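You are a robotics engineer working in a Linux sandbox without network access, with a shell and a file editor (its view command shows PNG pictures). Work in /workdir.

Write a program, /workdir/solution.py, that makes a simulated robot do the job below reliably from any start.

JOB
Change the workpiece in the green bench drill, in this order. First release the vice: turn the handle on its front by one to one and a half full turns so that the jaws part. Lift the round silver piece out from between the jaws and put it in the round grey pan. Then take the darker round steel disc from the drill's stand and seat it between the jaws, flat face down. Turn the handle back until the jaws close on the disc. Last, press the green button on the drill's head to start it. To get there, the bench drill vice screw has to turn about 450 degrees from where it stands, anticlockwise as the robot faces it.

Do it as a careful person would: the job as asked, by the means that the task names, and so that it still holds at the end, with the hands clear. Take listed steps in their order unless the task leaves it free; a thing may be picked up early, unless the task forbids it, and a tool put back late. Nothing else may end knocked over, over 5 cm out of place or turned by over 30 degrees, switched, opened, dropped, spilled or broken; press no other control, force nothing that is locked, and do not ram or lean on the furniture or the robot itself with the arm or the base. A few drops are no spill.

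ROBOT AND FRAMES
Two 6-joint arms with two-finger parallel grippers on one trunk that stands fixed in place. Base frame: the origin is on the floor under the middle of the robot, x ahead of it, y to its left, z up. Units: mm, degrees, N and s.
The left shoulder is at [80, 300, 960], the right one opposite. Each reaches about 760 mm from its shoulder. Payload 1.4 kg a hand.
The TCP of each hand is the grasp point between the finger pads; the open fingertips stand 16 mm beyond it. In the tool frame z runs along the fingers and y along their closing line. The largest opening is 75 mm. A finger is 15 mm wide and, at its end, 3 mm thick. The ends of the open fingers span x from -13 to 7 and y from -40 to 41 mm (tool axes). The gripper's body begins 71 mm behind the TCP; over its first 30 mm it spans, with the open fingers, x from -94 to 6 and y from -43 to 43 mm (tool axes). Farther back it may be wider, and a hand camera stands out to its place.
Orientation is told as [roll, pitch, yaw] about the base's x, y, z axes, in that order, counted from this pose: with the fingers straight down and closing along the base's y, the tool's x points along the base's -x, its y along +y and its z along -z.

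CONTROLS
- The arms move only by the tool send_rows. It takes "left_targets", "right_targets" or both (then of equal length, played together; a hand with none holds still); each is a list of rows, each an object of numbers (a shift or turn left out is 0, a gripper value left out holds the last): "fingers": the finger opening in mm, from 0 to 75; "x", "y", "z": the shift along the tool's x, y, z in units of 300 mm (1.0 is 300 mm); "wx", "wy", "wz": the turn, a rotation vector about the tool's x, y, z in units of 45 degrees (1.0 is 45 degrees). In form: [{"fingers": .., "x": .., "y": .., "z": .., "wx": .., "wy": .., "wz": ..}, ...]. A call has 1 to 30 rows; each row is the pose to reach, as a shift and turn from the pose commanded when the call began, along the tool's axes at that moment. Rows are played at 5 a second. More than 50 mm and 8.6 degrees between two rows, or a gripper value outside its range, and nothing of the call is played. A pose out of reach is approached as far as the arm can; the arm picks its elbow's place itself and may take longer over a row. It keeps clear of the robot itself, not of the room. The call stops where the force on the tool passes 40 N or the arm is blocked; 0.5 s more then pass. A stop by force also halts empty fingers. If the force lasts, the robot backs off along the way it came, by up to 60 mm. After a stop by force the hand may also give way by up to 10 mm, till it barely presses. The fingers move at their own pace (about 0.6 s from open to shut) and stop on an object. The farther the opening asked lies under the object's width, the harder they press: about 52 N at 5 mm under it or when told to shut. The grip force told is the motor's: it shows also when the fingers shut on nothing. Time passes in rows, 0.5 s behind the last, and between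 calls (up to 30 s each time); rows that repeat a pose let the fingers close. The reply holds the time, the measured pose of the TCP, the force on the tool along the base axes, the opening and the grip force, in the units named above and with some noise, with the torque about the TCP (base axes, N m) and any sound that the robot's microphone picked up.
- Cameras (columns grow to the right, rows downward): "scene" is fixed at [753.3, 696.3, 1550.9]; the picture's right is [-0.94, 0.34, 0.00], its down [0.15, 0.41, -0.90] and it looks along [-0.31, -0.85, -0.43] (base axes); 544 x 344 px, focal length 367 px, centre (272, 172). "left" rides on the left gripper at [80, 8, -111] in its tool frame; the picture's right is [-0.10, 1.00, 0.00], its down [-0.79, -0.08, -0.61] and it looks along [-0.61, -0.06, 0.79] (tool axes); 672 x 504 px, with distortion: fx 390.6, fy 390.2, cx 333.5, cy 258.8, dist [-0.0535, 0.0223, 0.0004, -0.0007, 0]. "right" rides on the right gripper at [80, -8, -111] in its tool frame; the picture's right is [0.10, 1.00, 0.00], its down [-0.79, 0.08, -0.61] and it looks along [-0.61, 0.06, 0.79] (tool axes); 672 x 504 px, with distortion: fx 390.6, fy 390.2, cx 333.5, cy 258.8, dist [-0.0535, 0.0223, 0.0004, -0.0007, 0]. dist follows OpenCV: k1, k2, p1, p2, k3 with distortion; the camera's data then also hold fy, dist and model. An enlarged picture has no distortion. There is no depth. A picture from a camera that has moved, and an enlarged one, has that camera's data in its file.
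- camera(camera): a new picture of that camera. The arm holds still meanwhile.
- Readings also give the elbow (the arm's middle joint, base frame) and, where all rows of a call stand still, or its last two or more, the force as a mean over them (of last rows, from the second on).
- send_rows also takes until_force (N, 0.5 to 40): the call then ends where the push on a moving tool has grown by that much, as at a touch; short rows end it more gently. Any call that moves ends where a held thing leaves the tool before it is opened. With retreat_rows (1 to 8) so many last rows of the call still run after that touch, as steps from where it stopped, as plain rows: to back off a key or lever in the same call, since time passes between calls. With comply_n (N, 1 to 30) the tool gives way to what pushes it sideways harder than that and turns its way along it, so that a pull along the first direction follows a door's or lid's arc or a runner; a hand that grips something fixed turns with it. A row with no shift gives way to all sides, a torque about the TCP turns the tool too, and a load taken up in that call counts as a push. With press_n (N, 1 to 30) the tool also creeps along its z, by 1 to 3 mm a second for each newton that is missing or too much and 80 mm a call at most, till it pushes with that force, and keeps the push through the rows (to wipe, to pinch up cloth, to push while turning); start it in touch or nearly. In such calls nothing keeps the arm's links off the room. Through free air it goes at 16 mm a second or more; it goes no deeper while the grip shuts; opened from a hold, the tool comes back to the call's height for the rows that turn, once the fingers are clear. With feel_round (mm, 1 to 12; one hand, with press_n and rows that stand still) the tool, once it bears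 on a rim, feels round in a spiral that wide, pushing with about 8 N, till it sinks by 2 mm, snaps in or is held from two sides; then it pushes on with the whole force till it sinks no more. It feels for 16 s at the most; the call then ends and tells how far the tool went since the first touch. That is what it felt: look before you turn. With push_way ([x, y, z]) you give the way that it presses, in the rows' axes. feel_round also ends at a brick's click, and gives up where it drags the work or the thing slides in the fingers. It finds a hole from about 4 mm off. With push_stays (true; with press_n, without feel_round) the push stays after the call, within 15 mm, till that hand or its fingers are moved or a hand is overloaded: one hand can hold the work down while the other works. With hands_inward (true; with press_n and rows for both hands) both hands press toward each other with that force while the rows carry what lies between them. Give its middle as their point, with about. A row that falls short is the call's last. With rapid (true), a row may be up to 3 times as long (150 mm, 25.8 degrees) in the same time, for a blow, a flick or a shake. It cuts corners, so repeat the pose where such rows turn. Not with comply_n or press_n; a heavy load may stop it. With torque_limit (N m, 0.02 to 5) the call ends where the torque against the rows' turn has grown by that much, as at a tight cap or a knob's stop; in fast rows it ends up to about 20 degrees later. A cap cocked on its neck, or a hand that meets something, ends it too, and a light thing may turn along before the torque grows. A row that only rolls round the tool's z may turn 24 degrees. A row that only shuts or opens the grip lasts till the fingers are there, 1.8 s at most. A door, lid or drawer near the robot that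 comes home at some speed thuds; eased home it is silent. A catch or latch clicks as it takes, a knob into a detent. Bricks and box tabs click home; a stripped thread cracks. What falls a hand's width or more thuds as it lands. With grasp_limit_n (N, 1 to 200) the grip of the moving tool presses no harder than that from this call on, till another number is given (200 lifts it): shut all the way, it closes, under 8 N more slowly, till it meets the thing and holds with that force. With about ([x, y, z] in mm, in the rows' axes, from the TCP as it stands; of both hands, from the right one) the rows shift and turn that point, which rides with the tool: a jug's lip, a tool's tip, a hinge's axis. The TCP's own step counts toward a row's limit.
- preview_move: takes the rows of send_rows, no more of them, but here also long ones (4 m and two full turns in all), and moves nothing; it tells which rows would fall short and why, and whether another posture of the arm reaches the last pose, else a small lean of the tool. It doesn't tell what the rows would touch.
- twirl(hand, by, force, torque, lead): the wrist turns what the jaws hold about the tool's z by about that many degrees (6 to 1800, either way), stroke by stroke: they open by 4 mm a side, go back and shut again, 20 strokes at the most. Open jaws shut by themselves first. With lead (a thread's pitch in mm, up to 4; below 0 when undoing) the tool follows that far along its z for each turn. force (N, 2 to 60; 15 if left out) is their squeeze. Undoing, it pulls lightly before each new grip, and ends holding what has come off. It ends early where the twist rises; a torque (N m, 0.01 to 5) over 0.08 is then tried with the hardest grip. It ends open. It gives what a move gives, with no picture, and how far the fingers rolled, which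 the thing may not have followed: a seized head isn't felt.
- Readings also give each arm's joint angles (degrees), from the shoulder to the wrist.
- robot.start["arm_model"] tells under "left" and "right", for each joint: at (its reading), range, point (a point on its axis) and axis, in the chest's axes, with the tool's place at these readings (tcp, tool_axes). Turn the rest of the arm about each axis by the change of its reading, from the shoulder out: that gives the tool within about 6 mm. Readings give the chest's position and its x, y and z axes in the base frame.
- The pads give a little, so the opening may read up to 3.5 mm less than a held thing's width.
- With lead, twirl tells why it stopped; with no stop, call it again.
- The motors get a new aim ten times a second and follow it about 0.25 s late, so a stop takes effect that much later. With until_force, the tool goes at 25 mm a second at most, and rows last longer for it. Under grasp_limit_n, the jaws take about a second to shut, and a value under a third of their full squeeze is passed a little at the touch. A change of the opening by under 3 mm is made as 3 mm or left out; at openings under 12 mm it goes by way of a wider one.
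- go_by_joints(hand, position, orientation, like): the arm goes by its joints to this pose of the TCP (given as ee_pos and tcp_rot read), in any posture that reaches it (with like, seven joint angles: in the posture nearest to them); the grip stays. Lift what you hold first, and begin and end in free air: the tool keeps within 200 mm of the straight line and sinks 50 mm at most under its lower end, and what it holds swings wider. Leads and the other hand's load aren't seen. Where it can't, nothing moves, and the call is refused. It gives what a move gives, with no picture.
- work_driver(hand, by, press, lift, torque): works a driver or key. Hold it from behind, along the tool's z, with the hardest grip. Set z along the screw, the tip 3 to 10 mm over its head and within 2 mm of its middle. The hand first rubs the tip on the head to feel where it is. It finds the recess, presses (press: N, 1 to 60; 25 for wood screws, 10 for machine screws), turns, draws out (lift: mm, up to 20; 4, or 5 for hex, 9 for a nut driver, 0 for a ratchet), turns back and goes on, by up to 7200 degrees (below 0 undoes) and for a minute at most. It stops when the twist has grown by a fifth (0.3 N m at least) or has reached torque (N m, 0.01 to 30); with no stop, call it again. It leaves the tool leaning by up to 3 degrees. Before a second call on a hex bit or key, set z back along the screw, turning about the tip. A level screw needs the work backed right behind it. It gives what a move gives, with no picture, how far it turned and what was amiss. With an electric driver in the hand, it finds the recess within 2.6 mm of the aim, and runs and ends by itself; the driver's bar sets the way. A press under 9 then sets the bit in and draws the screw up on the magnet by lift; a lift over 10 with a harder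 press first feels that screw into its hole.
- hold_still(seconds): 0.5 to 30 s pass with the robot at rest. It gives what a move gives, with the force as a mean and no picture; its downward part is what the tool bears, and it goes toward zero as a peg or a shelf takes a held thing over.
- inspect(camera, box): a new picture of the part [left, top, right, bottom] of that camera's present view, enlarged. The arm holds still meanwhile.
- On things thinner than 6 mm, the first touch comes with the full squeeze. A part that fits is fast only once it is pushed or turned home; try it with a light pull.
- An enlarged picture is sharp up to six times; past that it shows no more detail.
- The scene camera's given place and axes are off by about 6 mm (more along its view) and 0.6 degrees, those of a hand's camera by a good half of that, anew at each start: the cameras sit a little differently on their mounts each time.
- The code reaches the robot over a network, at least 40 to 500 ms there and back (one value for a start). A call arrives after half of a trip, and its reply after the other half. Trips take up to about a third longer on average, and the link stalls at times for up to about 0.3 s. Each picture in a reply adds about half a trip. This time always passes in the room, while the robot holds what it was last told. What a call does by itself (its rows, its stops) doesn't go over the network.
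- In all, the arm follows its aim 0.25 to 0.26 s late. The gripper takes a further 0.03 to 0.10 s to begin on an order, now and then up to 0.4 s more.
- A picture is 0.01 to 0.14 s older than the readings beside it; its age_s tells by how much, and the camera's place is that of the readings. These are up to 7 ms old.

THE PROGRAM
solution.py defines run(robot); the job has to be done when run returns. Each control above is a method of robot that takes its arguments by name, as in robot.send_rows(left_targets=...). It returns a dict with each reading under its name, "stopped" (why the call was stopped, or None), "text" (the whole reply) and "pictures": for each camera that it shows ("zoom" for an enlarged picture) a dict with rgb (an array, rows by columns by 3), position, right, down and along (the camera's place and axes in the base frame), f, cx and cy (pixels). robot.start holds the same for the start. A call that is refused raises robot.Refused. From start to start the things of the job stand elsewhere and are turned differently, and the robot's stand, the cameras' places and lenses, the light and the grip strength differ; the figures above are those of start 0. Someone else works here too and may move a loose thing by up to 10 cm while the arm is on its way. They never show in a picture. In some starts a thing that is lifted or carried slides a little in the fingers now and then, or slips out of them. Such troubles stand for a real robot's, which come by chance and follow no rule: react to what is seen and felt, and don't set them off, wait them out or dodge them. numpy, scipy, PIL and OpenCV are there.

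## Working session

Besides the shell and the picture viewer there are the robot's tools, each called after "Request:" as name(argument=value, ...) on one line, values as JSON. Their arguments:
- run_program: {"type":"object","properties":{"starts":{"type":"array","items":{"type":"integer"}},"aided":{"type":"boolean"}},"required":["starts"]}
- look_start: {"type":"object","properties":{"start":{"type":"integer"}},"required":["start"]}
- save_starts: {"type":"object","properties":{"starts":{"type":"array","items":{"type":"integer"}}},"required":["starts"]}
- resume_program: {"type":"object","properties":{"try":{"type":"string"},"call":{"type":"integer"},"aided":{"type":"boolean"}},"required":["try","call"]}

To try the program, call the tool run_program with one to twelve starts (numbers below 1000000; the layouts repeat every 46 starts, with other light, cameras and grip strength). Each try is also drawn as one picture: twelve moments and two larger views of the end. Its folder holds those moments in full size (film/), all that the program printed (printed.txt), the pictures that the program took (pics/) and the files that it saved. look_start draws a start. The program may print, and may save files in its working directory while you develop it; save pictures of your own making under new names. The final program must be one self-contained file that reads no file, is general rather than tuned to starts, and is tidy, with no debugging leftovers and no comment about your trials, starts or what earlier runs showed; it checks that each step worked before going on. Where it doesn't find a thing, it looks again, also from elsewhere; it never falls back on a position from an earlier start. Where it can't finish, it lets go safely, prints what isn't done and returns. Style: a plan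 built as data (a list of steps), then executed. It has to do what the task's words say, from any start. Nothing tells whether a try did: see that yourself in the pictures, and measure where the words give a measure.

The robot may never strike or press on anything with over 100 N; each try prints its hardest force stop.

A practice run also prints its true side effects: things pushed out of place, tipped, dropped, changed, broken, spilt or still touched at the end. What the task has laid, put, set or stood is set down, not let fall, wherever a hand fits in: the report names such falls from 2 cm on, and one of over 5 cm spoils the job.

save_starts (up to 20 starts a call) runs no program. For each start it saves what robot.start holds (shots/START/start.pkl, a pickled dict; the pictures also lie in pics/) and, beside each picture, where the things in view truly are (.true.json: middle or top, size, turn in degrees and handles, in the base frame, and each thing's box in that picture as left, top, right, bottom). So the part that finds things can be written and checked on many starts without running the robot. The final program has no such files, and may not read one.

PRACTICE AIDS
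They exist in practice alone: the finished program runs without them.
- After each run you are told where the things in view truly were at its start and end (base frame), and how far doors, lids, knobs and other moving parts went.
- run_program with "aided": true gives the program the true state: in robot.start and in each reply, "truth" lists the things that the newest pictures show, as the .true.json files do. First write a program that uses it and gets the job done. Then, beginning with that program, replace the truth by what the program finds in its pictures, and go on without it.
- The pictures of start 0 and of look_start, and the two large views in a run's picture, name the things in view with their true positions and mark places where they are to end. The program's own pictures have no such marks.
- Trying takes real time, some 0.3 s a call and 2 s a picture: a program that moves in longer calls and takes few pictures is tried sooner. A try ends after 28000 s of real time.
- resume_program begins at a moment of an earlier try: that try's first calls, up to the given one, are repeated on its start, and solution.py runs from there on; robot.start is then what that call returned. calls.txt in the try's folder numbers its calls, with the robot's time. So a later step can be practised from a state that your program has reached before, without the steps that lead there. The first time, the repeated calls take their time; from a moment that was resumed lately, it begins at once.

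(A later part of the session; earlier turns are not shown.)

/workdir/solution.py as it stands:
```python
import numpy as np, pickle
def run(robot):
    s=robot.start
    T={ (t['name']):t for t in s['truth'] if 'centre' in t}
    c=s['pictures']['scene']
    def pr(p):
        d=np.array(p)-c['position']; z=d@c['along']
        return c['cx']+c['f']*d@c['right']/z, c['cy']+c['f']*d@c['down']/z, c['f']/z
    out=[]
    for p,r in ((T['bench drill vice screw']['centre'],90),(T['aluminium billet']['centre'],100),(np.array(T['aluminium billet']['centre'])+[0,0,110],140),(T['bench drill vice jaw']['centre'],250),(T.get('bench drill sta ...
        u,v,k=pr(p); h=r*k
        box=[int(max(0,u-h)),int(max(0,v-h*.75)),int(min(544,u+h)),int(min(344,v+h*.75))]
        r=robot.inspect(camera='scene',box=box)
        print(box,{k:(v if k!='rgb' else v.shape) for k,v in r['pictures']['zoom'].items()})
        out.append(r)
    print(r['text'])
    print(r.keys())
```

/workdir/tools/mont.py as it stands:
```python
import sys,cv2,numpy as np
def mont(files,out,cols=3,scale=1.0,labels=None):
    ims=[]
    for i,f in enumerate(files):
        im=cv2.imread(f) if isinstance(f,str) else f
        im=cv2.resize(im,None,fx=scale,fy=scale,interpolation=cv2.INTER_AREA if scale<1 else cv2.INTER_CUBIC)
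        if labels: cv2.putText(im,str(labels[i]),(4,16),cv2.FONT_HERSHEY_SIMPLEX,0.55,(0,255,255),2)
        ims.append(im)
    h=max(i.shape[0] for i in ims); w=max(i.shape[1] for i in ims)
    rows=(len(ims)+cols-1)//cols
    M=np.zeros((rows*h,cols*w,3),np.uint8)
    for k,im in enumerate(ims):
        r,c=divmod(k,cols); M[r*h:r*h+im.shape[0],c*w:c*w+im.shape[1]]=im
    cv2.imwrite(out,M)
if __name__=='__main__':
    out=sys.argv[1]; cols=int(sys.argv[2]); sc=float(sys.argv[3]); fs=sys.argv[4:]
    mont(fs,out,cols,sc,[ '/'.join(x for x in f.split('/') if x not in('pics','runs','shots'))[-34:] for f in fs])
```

Request:
run_program(starts=[0,33,31], aided=true)

```text
start 0: the program ran to its end; ended at 1 s after 6 calls; force stops 0; side effects: none; picture: runs/005_start0/film.png
truly, at the start (base frame, mm): bench drill vice screw middle [522.0, -3.0, 908.0], turned to 450.0 degrees (shut -2700.0, open 4095.0); aluminium billet middle [727.0, -78.0, 924.0], turned -180.0 degrees; drip pan top [488.0, -125.0, 774.0], turned -108.0 degrees; steel billet middle [416.0, 6.0, 780.0], turned -53.0 degrees; bench drill vice top [726.0, -77.0, 910.0], turned -110.0 degrees; bench drill start button middle [683.0, -38.0, 1240.0], slid to -0.0 (shut 0.0, open 4.0); drip pan middle [488.0, -125.0, 790.0], turned -108.0 degrees; bench drill vice jaw middle [636.0, -45.0, 908.0], slid to 5.0 (shut -30.0, open 46.0); bench drill spindle middle [729.0, -79.0, 1093.0], turned to 0.0 degrees (shut 0.0, open 360.0)
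truly, at the end (base frame, mm): bench drill vice screw middle [522.0, -3.0, 908.0], turned to 450.0 degrees (shut -2700.0, open 4095.0); aluminium billet middle [727.0, -78.0, 924.0], turned -180.0 degrees; drip pan top [488.0, -125.0, 774.0], turned -108.0 degrees; steel billet middle [416.0, 6.0, 780.0], turned -53.0 degrees; bench drill vice top [726.0, -77.0, 910.0], turned -110.0 degrees; bench drill start button middle [683.0, -38.0, 1240.0], slid to -0.0 (shut 0.0, open 4.0); drip pan middle [488.0, -125.0, 790.0], turned -108.0 degrees; bench drill vice jaw middle [636.0, -45.0, 908.0], slid to 5.0 (shut -30.0, open 46.0); bench drill spindle middle [729.0, -79.0, 1093.0], turned to 0.0 degrees (shut 0.0, open 360.0)
truly, parts that move: bench drill vice screw turns from -2700 (shut) to 4095 (open) degrees: 450 at the start, 450 to 450 on the way, 450 at the end; bench drill start button slides from 0 (shut) to 4 (open) mm: -0 at the start, -0 to -0 on the way, -0 at the end; bench drill vice jaw slides from -30 (shut) to 46 (open) mm: 5 at the start, 5 to 5 on the way, 5 at the end; bench drill spindle turns from 0 (shut) to 360 (open) degrees: 0 at the start, 0 to 0 on the way, 0 at the end
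[228, 247, 298, 300] {'position': array([ 753.3,  696.3, 1550.9]), 'right': array([-0.94  ,  0.3412,  0.    ]), 'down': array([ 0.1473,  0.406 , -0.9019]), 'along': array([-0.3077, -0.8478, -0.4319]), 'f': 2380.2, 'cx': 330.4, 'cy': -486.8, 'age_s': 0.021, 'rgb': (344, 544, 3)}
[138, 239, 217, 298] {'position': array([ 753.3,  696.3, 1550.9]), 'right': array([-0.94  ,  0.3412,  0.    ]), 'down': array([ 0.1473,  0.406 , -0.9019]), 'along': array([-0.3077, -0.8478, -0.4319]), 'f': 2138.2, 'cx': 823.0, 'cy': -390.6, 'age_s': 0.038, 'rgb': (344, 544, 3)}
[115, 189, 230, 276] {'position': array([ 753.3,  696.3, 1550.9]), 'right': array([-0.94  ,  0.3412,  0.    ]), 'down': array([ 0.1473,  0.406 , -0.9019]), 'along': array([-0.3077, -0.8478, -0.4319]), 'f': 1450.0, 'cx': 665.4, 'cy': -67.2, 'age_s': 0.021, 'rgb': (344, 544, 3)}
[119, 200, 313, 344] {'position': array([ 753.3,  696.3, 1550.9]), 'right': array([-0.94  ,  0.3412,  0.    ]), 'down': array([ 0.1473,  0.406 , -0.9019]), 'along': array([-0.3077, -0.8478, -0.4319]), 'f': 876.1, 'cx': 405.8, 'cy': -66.9, 'age_s': 0.028, 'rgb': (344, 544, 3)}
[114, 105, 255, 211] {'position': array([ 753.3,  696.3, 1550.9]), 'right': array([-0.94  ,  0.3412,  0.    ]), 'down': array([ 0.1473,  0.406 , -0.9019]), 'along': array([-0.3077, -0.8478, -0.4319]), 'f': 1190.1, 'cx': 556.0, 'cy': 217.4, 'age_s': 0.021, 'rgb': (344, 544, 3)}
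[268, 278, 333, 327] {'position': array([ 753.3,  696.3, 1550.9]), 'right': array([-0.94  ,  0.3412,  0.    ]), 'down': array([ 0.1473,  0.406 , -0.9019]), 'along': array([-0.3077, -0.8478, -0.4319]), 'f': 2574.5, 'cx': 71.9, 'cy': -744.2, 'age_s': 0.048, 'rgb': (344, 544, 3)}
7.02 times; it has an f, cx and cy of its own
dict_keys(['stopped', 'text', '7.02 times; it has an f, cx and cy of its own', 'truth', 'pictures'])

start 33: the program ran to its end; ended at 1 s after 6 calls; force stops 0; side effects: none; picture: runs/005_start33/film.png
truly, at the start (base frame, mm): bench drill vice screw middle [513.0, -57.0, 908.0], turned to 450.0 degrees (shut -2700.0, open 4095.0); aluminium billet middle [711.0, 35.0, 924.0], turned -135.0 degrees; drip pan top [564.0, -177.0, 774.0], turned 156.0 degrees; steel billet middle [517.0, -35.0, 780.0], turned -36.0 degrees; bench drill vice top [709.0, 34.0, 910.0], turned -65.0 degrees; drip pan middle [564.0, -177.0, 790.0], turned 156.0 degrees; bench drill vice jaw middle [623.0, -6.0, 908.0], slid to 5.0 (shut -30.0, open 46.0)
truly, at the end (base frame, mm): bench drill vice screw middle [513.0, -57.0, 908.0], turned to 450.0 degrees (shut -2700.0, open 4095.0); aluminium billet middle [711.0, 35.0, 924.0], turned -135.0 degrees; drip pan top [564.0, -177.0, 774.0], turned 156.0 degrees; steel billet middle [517.0, -35.0, 780.0], turned -36.0 degrees; bench drill vice top [709.0, 34.0, 910.0], turned -65.0 degrees; drip pan middle [564.0, -177.0, 790.0], turned 156.0 degrees; bench drill vice jaw middle [623.0, -6.0, 908.0], slid to 5.0 (shut -30.0, open 46.0)
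truly, parts that move: bench drill vice screw turns from -2700 (shut) to 4095 (open) degrees: 450 at the start, 450 to 450 on the way, 450 at the end; bench drill vice jaw slides from -30 (shut) to 46 (open) mm: 5 at the start, 5 to 5 on the way, 5 at the end
[244, 206, 302, 250] {'position': array([1027.4, -940.6, 1728.8]), 'right': array([0.862 , 0.5069, 0.    ]), 'down': array([ 0.2621, -0.4458, -0.8559]), 'along': array([-0.4339,  0.7378, -0.5171]), 'f': 3286.5, 'cx': 264.2, 'cy': -265.8, 'age_s': 0.034, 'rgb': (344, 544, 3)}
[312, 203, 378, 253] {'position': array([1027.4, -940.6, 1728.8]), 'right': array([0.862 , 0.5069, 0.    ]), 'down': array([ 0.2621, -0.4458, -0.8559]), 'along': array([-0.4339,  0.7378, -0.5171]), 'f': 2892.1, 'cx': -230.2, 'cy': -213.3, 'age_s': 0.041, 'rgb': (344, 544, 3)}
[300, 162, 397, 234] {'position': array([1027.4, -940.6, 1728.8]), 'right': array([0.862 , 0.5069, 0.    ]), 'down': array([ 0.2621, -0.4458, -0.8559]), 'along': array([-0.4339,  0.7378, -0.5171]), 'f': 2008.4, 'cx': -93.5, 'cy': 47.8, 'age_s': 0.038, 'rgb': (344, 544, 3)}
[231, 169, 394, 291] {'position': array([1027.4, -940.6, 1728.8]), 'right': array([0.862 , 0.5069, 0.    ]), 'down': array([ 0.2621, -0.4458, -0.8559]), 'along': array([-0.4339,  0.7378, -0.5171]), 'f': 1185.3, 'cx': 157.8, 'cy': 8.5, 'age_s': 0.021, 'rgb': (344, 544, 3)}
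[295, 191, 394, 265] {'position': array([1027.4, -940.6, 1728.8]), 'right': array([0.862 , 0.5069, 0.    ]), 'down': array([ 0.2621, -0.4458, -0.8559]), 'along': array([-0.4339,  0.7378, -0.5171]), 'f': 1954.1, 'cx': -65.0, 'cy': -88.3, 'age_s': 0.028, 'rgb': (344, 544, 3)}
[250, 235, 305, 276] {'position': array([1027.4, -940.6, 1728.8]), 'right': array([0.862 , 0.5069, 0.    ]), 'down': array([ 0.2621, -0.4458, -0.8559]), 'along': array([-0.4339,  0.7378, -0.5171]), 'f': 3527.0, 'cx': 225.9, 'cy': -528.6, 'age_s': 0.025, 'rgb': (344, 544, 3)}
8.39 times; it has an f, cx and cy of its own
dict_keys(['stopped', 'text', '8.39 times; it has an f, cx and cy of its own', 'truth', 'pictures'])

start 31: the program ran to its end; ended at 3 s after 6 calls; force stops 0; side effects: none; picture: runs/005_start31/film.png
truly, at the start (base frame, mm): bench drill vice screw middle [503.0, 22.0, 908.0], turned to 450.0 degrees (shut -2700.0, open 4095.0); aluminium billet middle [578.0, 227.0, 924.0], turned -90.0 degrees; drip pan top [608.0, -45.0, 774.0], turned -173.0 degrees; steel billet middle [442.0, 97.0, 780.0], turned 17.0 degrees; bench drill vice top [577.0, 226.0, 910.0], turned -20.0 degrees; bench drill start button middle [538.0, 183.0, 1240.0], slid to -0.0 (shut 0.0, open 4.0); bench drill vice jaw middle [545.0, 136.0, 908.0], slid to 5.0 (shut -30.0, open 46.0); bench drill spindle middle [579.0, 229.0, 1093.0], turned to 0.0 degrees (shut 0.0, open 360.0); drip pan middle [608.0, -45.0, 790.0], turned -173.0 degrees; bench drill quill middle [579.0, 229.0, 1175.0], slid to -0.0 (shut 0.0, open 85.0); bench drill stop button middle [580.0, 167.0, 1240.0], slid to -0.0 (shut 0.0, open 4.0)
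truly, at the end (base frame, mm): bench drill vice screw middle [503.0, 22.0, 908.0], turned to 450.0 degrees (shut -2700.0, open 4095.0); aluminium billet middle [578.0, 227.0, 924.0], turned -90.0 degrees; drip pan top [608.0, -45.0, 774.0], turned -173.0 degrees; steel billet middle [442.0, 97.0, 780.0], turned 17.0 degrees; bench drill vice top [577.0, 226.0, 910.0], turned -20.0 degrees; bench drill start button middle [538.0, 183.0, 1240.0], slid to -0.0 (shut 0.0, open 4.0); bench drill vice jaw middle [545.0, 136.0, 908.0], slid to 5.0 (shut -30.0, open 46.0); bench drill spindle middle [579.0, 229.0, 1093.0], turned to 0.0 degrees (shut 0.0, open 360.0); drip pan middle [608.0, -45.0, 790.0], turned -173.0 degrees; bench drill quill middle [579.0, 229.0, 1175.0], slid to -0.0 (shut 0.0, open 85.0); bench drill stop button middle [580.0, 167.0, 1240.0], slid to -0.0 (shut 0.0, open 4.0)
truly, parts that move: bench drill vice screw turns from -2700 (shut) to 4095 (open) degrees: 450 at the start, 450 to 450 on the way, 450 at the end; bench drill start button slides from 0 (shut) to 4 (open) mm: -0 at the start, -0 to -0 on the way, -0 at the end; bench drill vice jaw slides from -30 (shut) to 46 (open) mm: 5 at the start, 5 to 5 on the way, 5 at the end; bench drill spindle turns from 0 (shut) to 360 (open) degrees: 0 at the start, 0 to 0 on the way, 0 at the end; bench drill quill slides from 0 (shut) to 85 (open) mm: -0 at the start, -0 to -0 on the way, -0 at the end; bench drill stop button slides from 0 (shut) to 4 (open) mm: -0 at the start, -0 to -0 on the way, -0 at the end
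[274, 216, 340, 266] {'position': array([ 472.9, -552.8, 1812.5]), 'right': array([0.993, 0.118, 0.   ]), 'down': array([ 0.0872, -0.7341, -0.6734]), 'along': array([-0.0794,  0.6687, -0.7393]), 'f': 2642.3, 'cx': 31.2, 'cy': -302.7, 'age_s': 0.024, 'rgb': (344, 544, 3)}
[303, 158, 369, 208] {'position': array([ 472.9, -552.8, 1812.5]), 'right': array([0.993, 0.118, 0.   ]), 'down': array([ 0.0872, -0.7341, -0.6734]), 'along': array([-0.0794,  0.6687, -0.7393]), 'f': 2642.3, 'cx': -168.3, 'cy': 96.3, 'age_s': 0.048, 'rgb': (344, 544, 3)}
[291, 121, 390, 195] {'position': array([ 472.9, -552.8, 1812.5]), 'right': array([0.993, 0.118, 0.   ]), 'down': array([ 0.0872, -0.7341, -0.6734]), 'along': array([-0.0794,  0.6687, -0.7393]), 'f': 1785.3, 'cx': -46.4, 'cy': 237.1, 'age_s': 0.039, 'rgb': (344, 544, 3)}
[238, 145, 409, 273] {'position': array([ 472.9, -552.8, 1812.5]), 'right': array([0.993, 0.118, 0.   ]), 'down': array([ 0.0872, -0.7341, -0.6734]), 'along': array([-0.0794,  0.6687, -0.7393]), 'f': 1032.1, 'cx': 133.6, 'cy': 72.6, 'age_s': 0.039, 'rgb': (344, 544, 3)}
[272, 61, 399, 156] {'position': array([ 472.9, -552.8, 1812.5]), 'right': array([0.993, 0.118, 0.   ]), 'down': array([ 0.0872, -0.7341, -0.6734]), 'along': array([-0.0794,  0.6687, -0.7393]), 'f': 1390.7, 'cx': 42.1, 'cy': 401.9, 'age_s': 0.03, 'rgb': (344, 544, 3)}
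[257, 219, 315, 262] {'position': array([ 472.9, -552.8, 1812.5]), 'right': array([0.993, 0.118, 0.   ]), 'down': array([ 0.0872, -0.7341, -0.6734]), 'along': array([-0.0794,  0.6687, -0.7393]), 'f': 3072.4, 'cx': 160.0, 'cy': -376.0, 'age_s': 0.02, 'rgb': (344, 544, 3)}
8.00 times; it has an f, cx and cy of its own
dict_keys(['stopped', 'text', '8.00 times; it has an f, cx and cy of its own', 'truth', 'pictures'])
```

```bash
cd /workdir; ls runs/005_start0 runs/005_start0/*/; python3 tools/mont.py v/a.png 3 1.0 runs/005_start0/pics/*zoom*.png runs/005_start33/pics/*zoom*.png;  python3 tools/mont.py v/b.png 3 1.0 runs/005_start31/pics/*zoom*.png
```

```text
runs/005_start0:
calls.txt
film
film.png
pics
printed.txt
solution.py

runs/005_start0/film/:
00_0s.png
01_0s.png
02_0s.png
03_0s.png
04_0s.png
05_0s.png
06_1s.png
07_1s.png
08_1s.png
09_1s.png
10_1s.png
11_1s.png

runs/005_start0/pics/:
000_left.json
000_left.png
000_right.json
000_right.png
000_scene.json
000_scene.png
001_zoom.json
001_zoom.png
002_zoom.json
002_zoom.png
003_zoom.json
003_zoom.png
004_zoom.json
004_zoom.png
005_zoom.json
005_zoom.png
006_zoom.json
006_zoom.png
```

View /workdir/v/a.png

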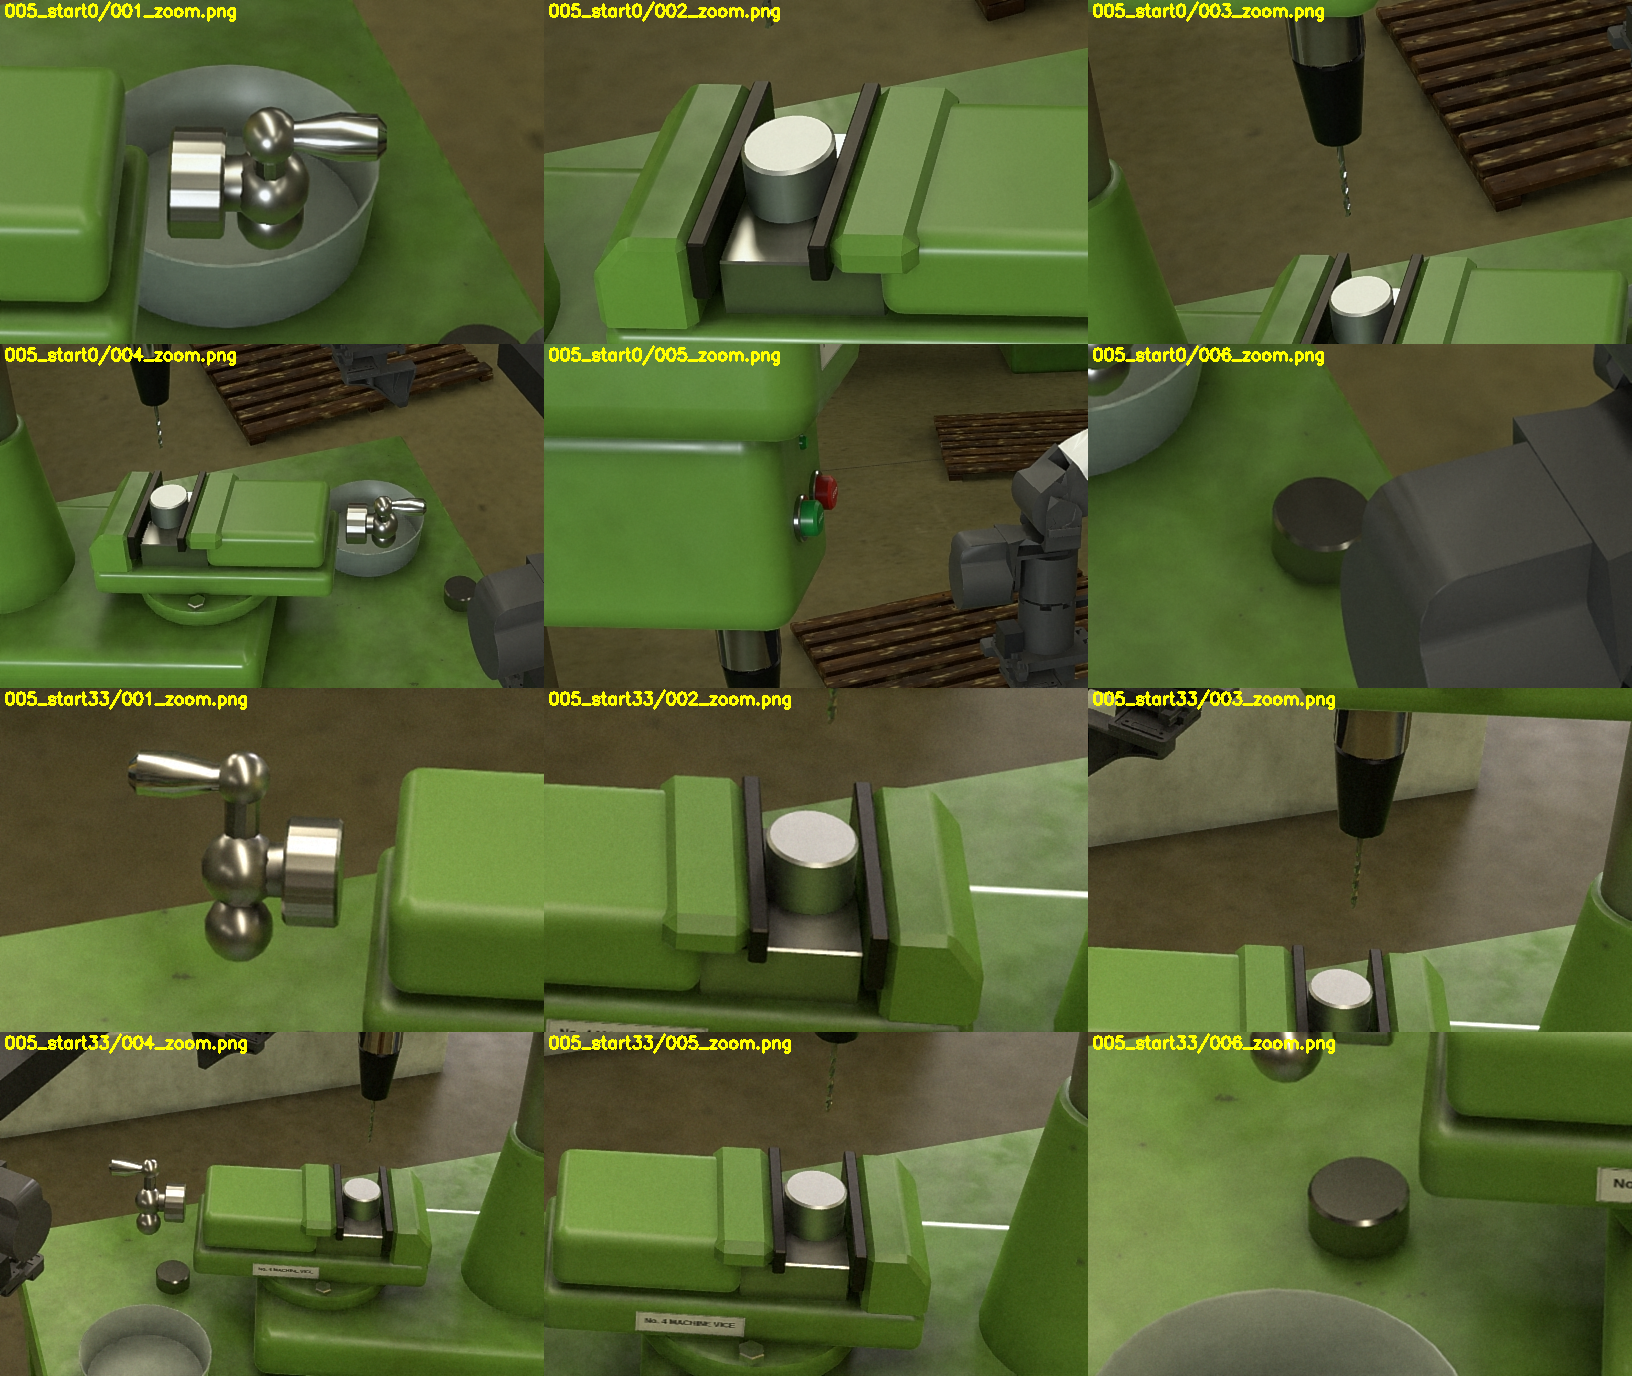

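View /workdir/v/b.png

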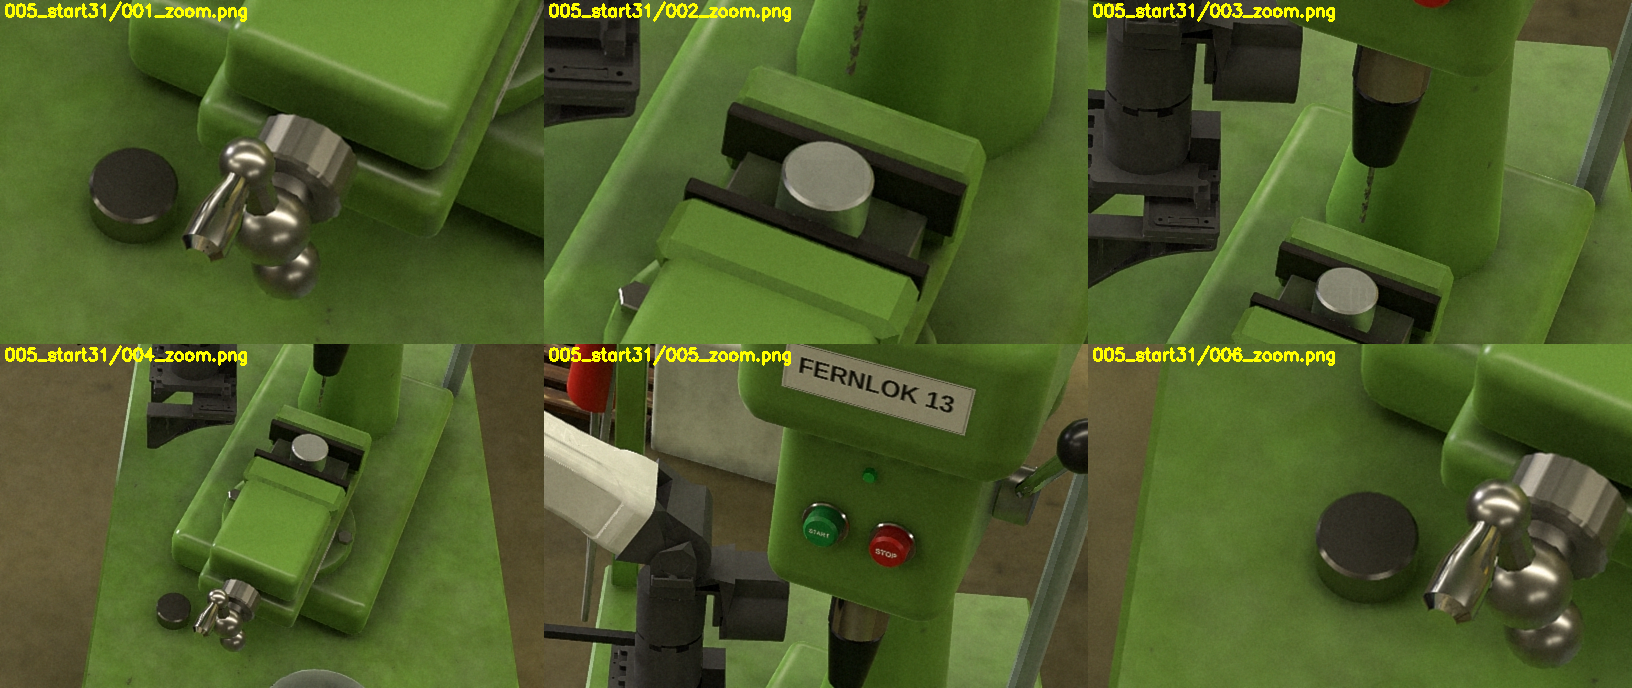

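```bash
cd /workdir; mkdir -p dev; cat > dev/base.py <<'E'
import numpy as np, cv2, pickle, time
from scipy.spatial.transform import Rotation as Rot
DOWN=np.diag([-1.,1.,-1.])
def unit(v):
    v=np.asarray(v,float); return v/np.linalg.norm(v)
def rv(v): return Rot.from_rotvec(v).as_matrix()
def lg(R): return Rot.from_matrix(R).as_rotvec()
def pose(R,p):
    T=np.eye(4); T[:3,:3]=R; T[:3,3]=p; return T
def inv(T): return pose(T[:3,:3].T,-T[:3,:3].T@T[:3,3])
def Rz(d): return rv([0,0,np.radians(d)])
def Ry(d): return rv([0,np.radians(d),0])
def Rx(d): return rv([np.radians(d),0,0])
def tool(az,tilt,roll=0.):
    return Rz(az)@Ry(-tilt)@DOWN@Rz(roll)
def rpy(R): return Rot.from_matrix(R@DOWN.T).as_euler('xyz',degrees=True)
def read_pose(r,h):
    return pose(Rot.from_euler('xyz',r[h+'_tcp_rot'],degrees=True).as_matrix()@DOWN,r[h+'_ee_pos'])
class Kin:
    def __init__(s,start,h):
        m=start['arm_model'][h]; k=[0,1,3,4,5,6]
        C=np.array(start['chest axes']).T; c=np.array(start['chest position'])
        s.q0=np.array(m['at'])[k]; s.rng=np.array(m['range'])[k]
        s.P=np.array(m['point'])[k]@C.T+c; A=np.array(m['axis'])[k]@C.T; s.A=A/np.linalg.norm(A,axis=1)[:,None]
        U,_,V=np.linalg.svd(C@np.array(m['tool_axes']).T)
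        s.T0=pose(U@V,C@np.array(m['tcp'])+c)
        s.K=np.array([[[0,-a[2],a[1]],[a[2],0,-a[0]],[-a[1],a[0],0]] for a in s.A]); s.K2=s.K@s.K
    def chain(s,q):
        d=np.radians(np.asarray(q)-s.q0); R=np.eye(3); t=np.zeros(3); P=[];A=[]
        for i in range(6):
            P.append(R@s.P[i]+t); A.append(R@s.A[i])
            Ri=np.eye(3)+np.sin(d[i])*s.K[i]+(1-np.cos(d[i]))*s.K2[i]
            t=t+R@(s.P[i]-Ri@s.P[i]); R=R@Ri
        return pose(R,t)@s.T0,np.array(P),np.array(A)
    def fk(s,q): return s.chain(q)[0]
    def ik(s,T,q=None,it=60):
        q=np.array(s.q0 if q is None else q,float)
        for _ in range(it):
            F,P,A=s.chain(q)
            e=np.r_[T[:3,3]-F[:3,3],200*lg(T[:3,:3]@F[:3,:3].T)]
            if np.linalg.norm(e)<0.05: break
            J=np.r_[np.cross(A,F[:3,3]-P).T,200*A.T]
            d=np.degrees(np.linalg.solve(J.T@J+100*np.eye(6),J.T@e))
            q=np.clip(q+d*min(1,20/np.abs(d).max()),s.rng[:,0],s.rng[:,1])
        return q,np.linalg.norm(e)
def joints(r,h): return np.array(r[h+'_joint angles'])[[0,1,3,4,5,6]]
class Arm:
    def __init__(s,robot,h):
        s.robot=robot; s.h=h; s.kin=Kin(robot.start,h); s.last=robot.start; s.cmd=read_pose(robot.start,h)
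    @property
    def T(s): return read_pose(s.last,s.h)
    @property
    def q(s): return joints(s.last,s.h)
    def rows(s,poses,fingers=None,**kw):
        rows=[]
        for T in poses:
            D=inv(s.cmd)@T; w=np.degrees(lg(D[:3,:3]))/45; p=D[:3,3]/300
            r=dict(x=float(p[0]),y=float(p[1]),z=float(p[2]),wx=float(w[0]),wy=float(w[1]),wz=float(w[2]))
            if fingers is not None: r['fingers']=float(fingers)
            rows.append(r)
        s.last=s.robot.send_rows(**{s.h+'_targets':rows},**kw); s.cmd=poses[-1].copy()
        return s.last
    def line(s,A,B,mm=30,deg=7):
        w=lg(B[:3,:3]@A[:3,:3].T)
        n=max(1,int(np.ceil(max(np.linalg.norm(B[:3,3]-A[:3,3])/mm,np.degrees(np.linalg.norm(w))/deg))))
        return [pose(rv(w*k/n)@A[:3,:3],A[:3,3]+(B[:3,3]-A[:3,3])*k/n) for k in range(1,n+1)]
    def move(s,T,mm=30,deg=7,fingers=None,**kw):
        L=s.line(s.cmd,T,mm,deg)
        for i in range(0,len(L),30):
            r=s.rows(L[i:i+30],fingers,**kw)
            if r['stopped']: break
        return r
def project(c,P):
    d=np.atleast_2d(P)-c['position']; z=d@c['along']; x=d@c['right']/z; y=d@c['down']/z
    if 'dist' in c and c['dist'] is not None:
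        k1,k2,p1,p2,k3=c['dist']; r2=x*x+y*y; g=1+k1*r2+k2*r2*r2+k3*r2**3
        x,y=x*g+2*p1*x*y+p2*(r2+2*x*x),y*g+p1*(r2+2*y*y)+2*p2*x*y
    return np.c_[c['cx']+c['f']*x,c['cy']+c.get('fy',c['f'])*y],z
def zoom(robot,cam,c,p,r):
    (uv,),(z,)=project(c,p); h=r*c['f']/z; H,W=c['rgb'].shape[:2]; u,v=uv
    return robot.inspect(camera=cam,box=[int(max(0,u-h)),int(max(0,v-h*H/W)),int(min(W,u+h)),int(min(H,v+h*H/W))])['pictures']['zoom']
E
cat > dev/e1.py <<'E'
def run(robot):
    s=robot.start; sc=s['pictures']['scene']
    L=Arm(robot,'left'); log=[]
    p=np.array([420,330,1150.])
    d=unit(p-sc['position'])
    L.move(pose(DOWN,[380,330,1050]))
    # side view, front view, oblique
    zt=unit(np.array([0.6,-0.2,-1])-d*(np.array([0.6,-0.2,-1])@d))
    for k,roll in enumerate((0,45,90)):
        y=-d; R=np.c_[np.cross(y,zt),y,zt]@Rz(roll)
        T=pose(R,p); q,e=L.kin.ik(T,L.q); print(q.round(),e)
        if e>3: continue
        r=L.move(T,fingers=75)
        if k==0: print(r['text'], r['pictures'].keys())
        print('err',(inv(T)@L.T)[:3,3].round(1),np.degrees(lg((inv(T)@L.T)[:3,:3])).round(1),'fk',(L.kin.fk(L.q)[:3,3]-L.T[:3,3]).round(1))
        for off,rad in (([-15,0,-110],260),([-25,0,-35],110)):
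            z=zoom(robot,'scene',sc,L.T[:3,3]+L.T[:3,:3]@off,rad); log.append((L.T,z))
    pickle.dump(log,open('log.pkl','wb'))
E
cat dev/base.py dev/e1.py > solution.py
python3 - <<'E'
import sys; sys.path.insert(0,'dev')
from base import *
s=pickle.load(open('shots/0/start.pkl','rb')); k=Kin(s,'left'); sc=s['pictures']['scene']
p=np.array([420,330,1150.]);d=unit(p-sc['position'])
zt=unit(np.array([0.6,-0.2,-1])-d*(np.array([0.6,-0.2,-1])@d)); print(zt, project(sc,p))
for roll in (0,45,90,-45,-90):
    y=-d; R=np.c_[np.cross(y,zt),y,zt]@Rz(roll); print(k.ik(pose(R,p)))
E
```

```text
[ 0.74859008  0.04298576 -0.66163821] (array([[389.79378004, 274.43057218]]), array([586.25426]))
(array([  2.96023572, -10.81865269,  89.25299464,  53.16382791,
        94.68121069, -52.9088114 ]), np.float64(0.0011462980284304577))
(array([  5.0476779 , -17.18091455,  99.97837666,  48.93468247,
        96.24202115, -96.51479485]), np.float64(0.0011527240438739185))
(array([   1.68393257,  -23.37021176,  109.3618282 ,   45.54307628,
         93.76229435, -118.        ]), np.float64(92.04646704643135))
(array([ -3.32652119,  -7.12721306,  82.63213702,  55.91956674,
        89.97125866, -12.07863006]), np.float64(0.015809208854766332))
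(array([-10.57702417,  -7.95181286,  84.44943951,  55.15619116,
        84.54078032,  28.1106745 ]), np.float64(0.016546619221413397))
```

```bash
cd /workdir; sed -i 's/(0,45,90)/(0,-45,-90)/' dev/e1.py; cat dev/base.py dev/e1.py > solution.py
```

```text
(no output)
```

Request:
run_program(starts=[0])

```text
start 0: the program ran to its end; ended at 9 s after 10 calls; force stops 0; side effects: none; picture: runs/006_start0/film.png
truly, at the start (base frame, mm): bench drill vice screw middle [522.0, -3.0, 908.0], turned to 450.0 degrees (shut -2700.0, open 4095.0); aluminium billet middle [727.0, -78.0, 924.0], turned -180.0 degrees; drip pan top [488.0, -125.0, 774.0], turned -108.0 degrees; steel billet middle [416.0, 6.0, 780.0], turned -53.0 degrees; bench drill vice top [726.0, -77.0, 910.0], turned -110.0 degrees; bench drill start button middle [683.0, -38.0, 1240.0], slid to -0.0 (shut 0.0, open 4.0); drip pan middle [488.0, -125.0, 790.0], turned -108.0 degrees; bench drill vice jaw middle [636.0, -45.0, 908.0], slid to 5.0 (shut -30.0, open 46.0); bench drill spindle middle [729.0, -79.0, 1093.0], turned to 0.0 degrees (shut 0.0, open 360.0)
truly, at the end (base frame, mm): bench drill vice screw middle [522.0, -3.0, 908.0], turned to 450.0 degrees (shut -2700.0, open 4095.0); aluminium billet middle [727.0, -78.0, 924.0], turned -180.0 degrees; drip pan top [488.0, -125.0, 774.0], turned -108.0 degrees; steel billet middle [416.0, 6.0, 780.0], turned -53.0 degrees; bench drill vice top [726.0, -77.0, 910.0], turned -110.0 degrees; bench drill start button middle [683.0, -38.0, 1240.0], slid to -0.0 (shut 0.0, open 4.0); drip pan middle [488.0, -125.0, 790.0], turned -108.0 degrees; bench drill vice jaw middle [636.0, -45.0, 908.0], slid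 to 5.0 (shut -30.0, open 46.0); bench drill spindle middle [729.0, -79.0, 1093.0], turned to 0.0 degrees (shut 0.0, open 360.0)
truly, parts that move: bench drill vice screw turns from -2700 (shut) to 4095 (open) degrees: 450 at the start, 450 to 450 on the way, 450 at the end; bench drill start button slides from 0 (shut) to 4 (open) mm: -0 at the start, -0 to -0 on the way, -0 at the end; bench drill vice jaw slides from -30 (shut) to 46 (open) mm: 5 at the start, 5 to 5 on the way, 5 at the end; bench drill spindle turns from 0 (shut) to 360 (open) degrees: 0 at the start, 0 to 0 on the way, 0 at the end
[  3. -11.  89.  53.  95. -53.] 0.04483457116508867
t: 4.4
left_ee_pos: [422.3, 323.4, 1113.5]
left_tcp_rot: [43.5, -24.0, -63.3]
left_contact_force: [3.3, -0.9, 4.7]
left_torque: [0.01, 0.1, 0.08]
left_gripper_width: 75.0
left_grip_force: 0.0
left_joint angles: [4.5, -13.1, 0.0, 99.8, 45.0, 96.0, -51.8]
left_elbow: [19.9, 303.2, 1217.0]
right_ee_pos: [396.6, -298.7, 883.9]
right_tcp_rot: [-0.1, 0.1, 0.6]
right_contact_force: [0.0, -0.2, 1.3]
right_torque: [0.01, -0.01, -0.02]
right_gripper_width: 75.0
right_grip_force: 0.1
right_joint angles: [0.3, 26.8, 0.0, 93.4, 59.8, 90.1, -0.3]
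right_elbow: [198.9, -298.9, 1195.8]
left joints allow a turn about the tool's z of: [60.0, -180.0]
chest position: [0.0, -0.1, 959.9]
chest axes: [[1.0, 0.0, 0.0], [0.0, 1.0, 0.0], [0.0, 0.0, 1.0]] dict_keys([])
err [  8.6 -25.6  25.6] [-0.   0.2 -0.1] fk [-0.1  0.   0.4]
[ -3.  -7.  83.  56.  90. -12.] 0.010891140749237544
err [ 23.4 -12.6  24.5] [ 0.  -0.4  0.5] fk [-0.  -0.1 -0.4]
[-11.  -8.  84.  55.  85.  28.] 0.0192350998131597
err [25.9  8.5 26.9] [-0.3  0.1  0.5] fk [ 0.2  0.1 -0.4]
```

```bash
cd /workdir; d=$(ls -d runs/* | tail -1); ls $d $d/pics; cat $d/calls.txt | cut -c1-200; python3 tools/mont.py v/a.png 2 1.5 $d/pics/*zoom*.png
```

```text
runs/006_start0:
calls.txt
film
film.png
log.pkl
pics
printed.txt
solution.py

runs/006_start0/pics:
000_left.json
000_left.png
000_right.json
000_right.png
000_scene.json
000_scene.png
003_zoom.json
003_zoom.png
004_zoom.json
004_zoom.png
007_zoom.json
007_zoom.png
008_zoom.json
008_zoom.png
010_zoom.json
010_zoom.png
011_zoom.json
011_zoom.png
1 1.6 s send_rows
2 4.4 s send_rows
3 4.5 s inspect
4 4.7 s inspect
5 6.7 s send_rows
6 6.8 s inspect
7 7.0 s inspect
8 9.0 s send_rows
9 9.1 s inspect
10 9.3 s inspect
```

View /workdir/v/a.png

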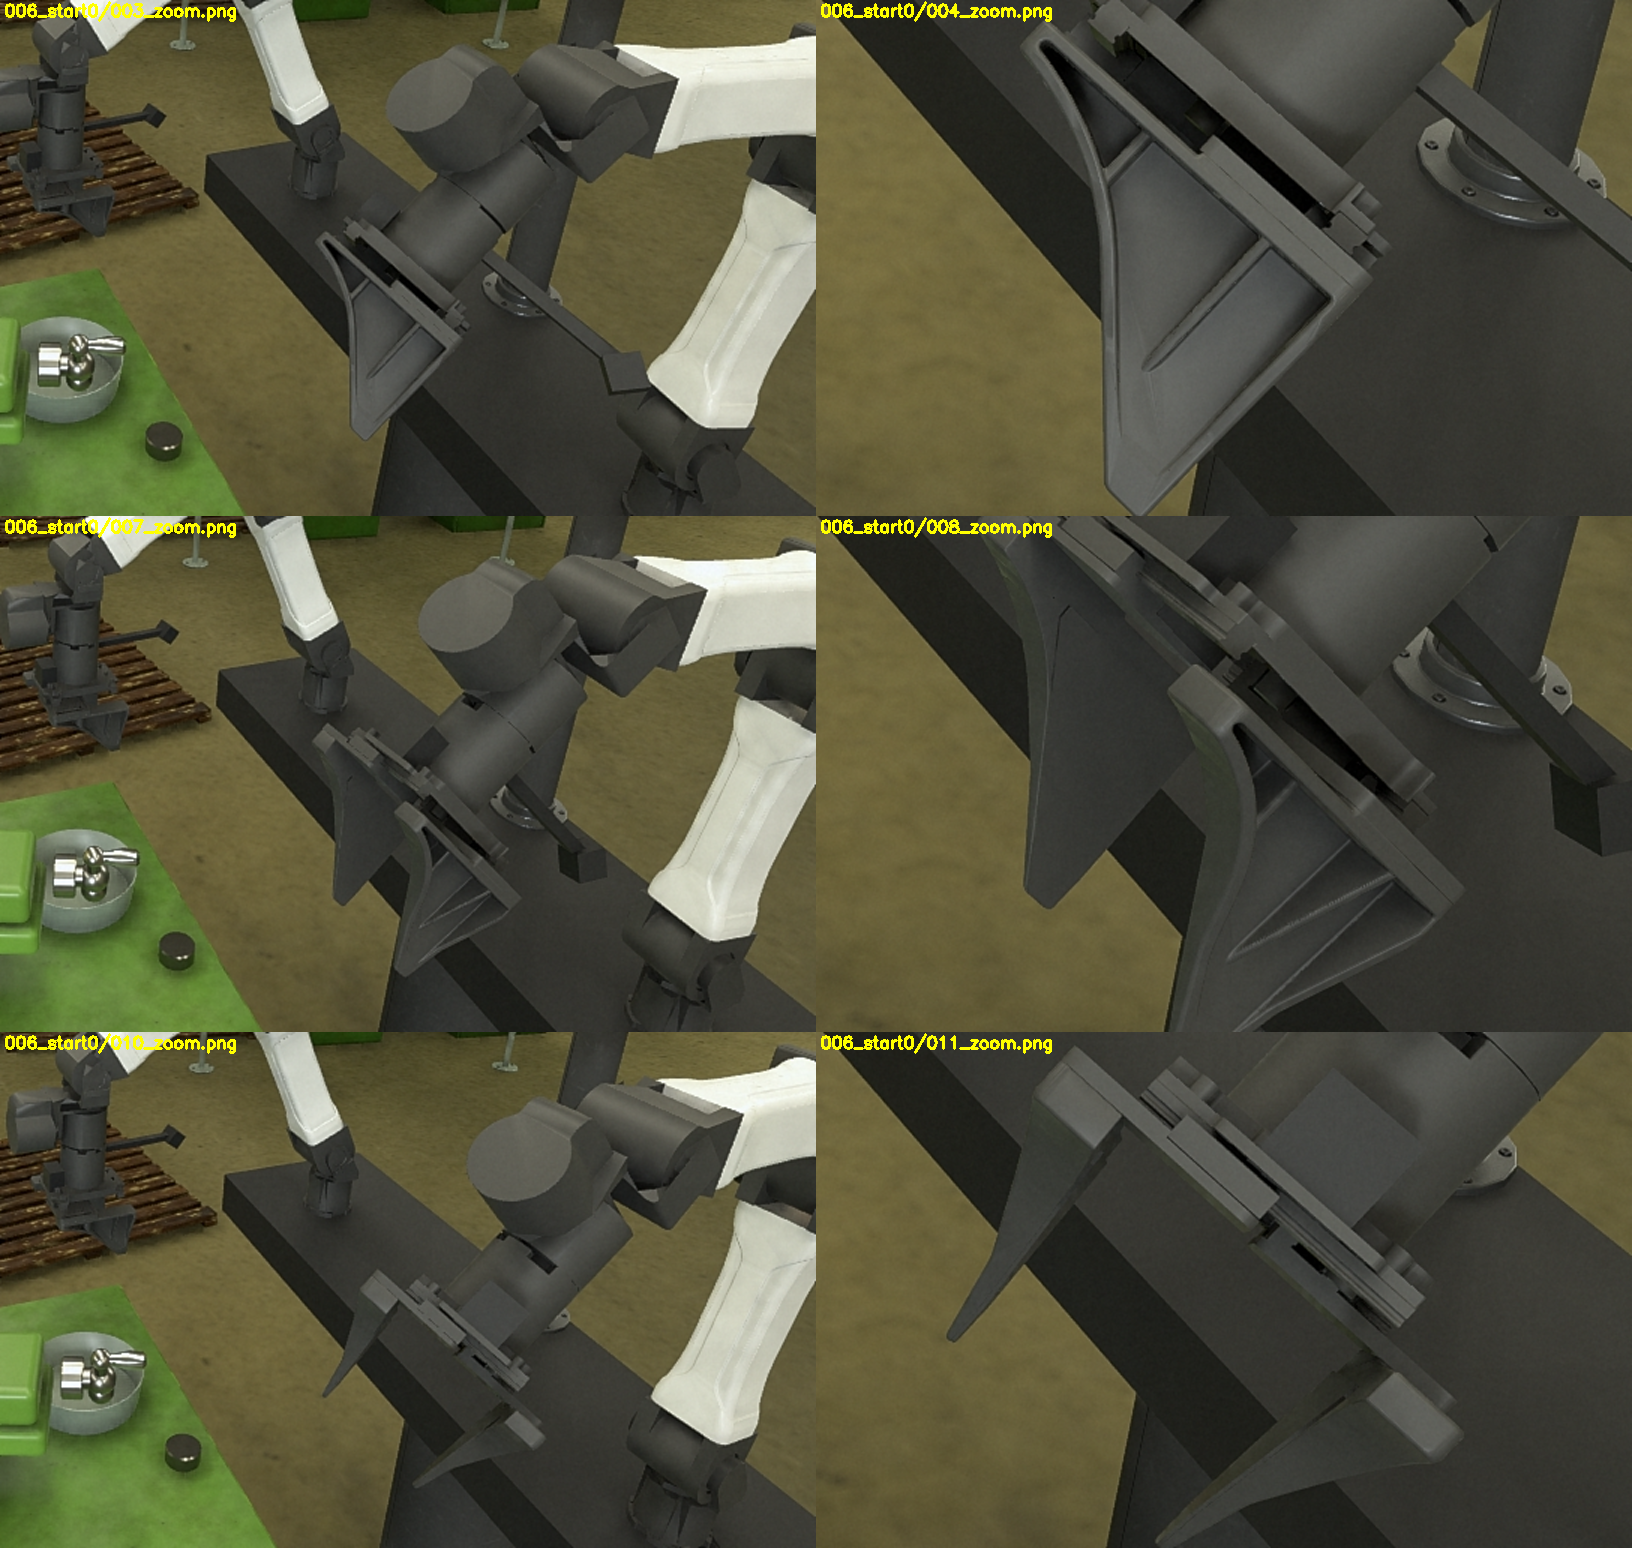

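```bash
cd /workdir; cat >> dev/base.py <<'E'
def rep(A,T,tag=''):
    return f"{tag} want {T[:3,3].round()} dp {(A.T[:3,3]-T[:3,3]).round(1)} dr {np.degrees(lg(A.T[:3,:3]@T[:3,:3].T)).round(1)} F {A.last[A.h+'_contact_force']} q {A.q.round()} {A.last['stopped'] or ''}"
def extra(r):
    return [l for l in r['text'].split('\n') if not any(l.startswith(k) for k in ('t:','left_','right_','chest','left joints','right joints'))]
E
cat > dev/e2.py <<'E'
def run(robot):
    L=Arm(robot,'left')
    for p,R in (([380,330,950],DOWN),([380,330,1000],DOWN),([380,330,1050],DOWN),([380,330,1000],DOWN),([400,330,1000],tool(0,45)),([420,330,1100],tool(0,45)),([420,330,1150],tool(0,45)),([420,330,1000],tool(0,45)),([520,330,950],tool(0,45)),([650,330,950],tool(0,45)),([655,330,950],tool(0,45)),([660,330,950],tool(0,45)),([660,335,950],tool(0,45)),([660,335,955],tool(0,45)),([660,335,960],tool(0,45)),([660,335,955],tool(0,45)),([660,335,950],tool(0,45)),([800,335,950],tool(0,80)),([400,300,900],DOWN)):
        T=pose(R,p); e=L.kin.ik(T,L.q)[1]; r=L.move(T); print(rep(L,T),round(e),extra(r))
E
cat dev/base.py dev/e2.py > solution.py
```

```text
(no output)
```

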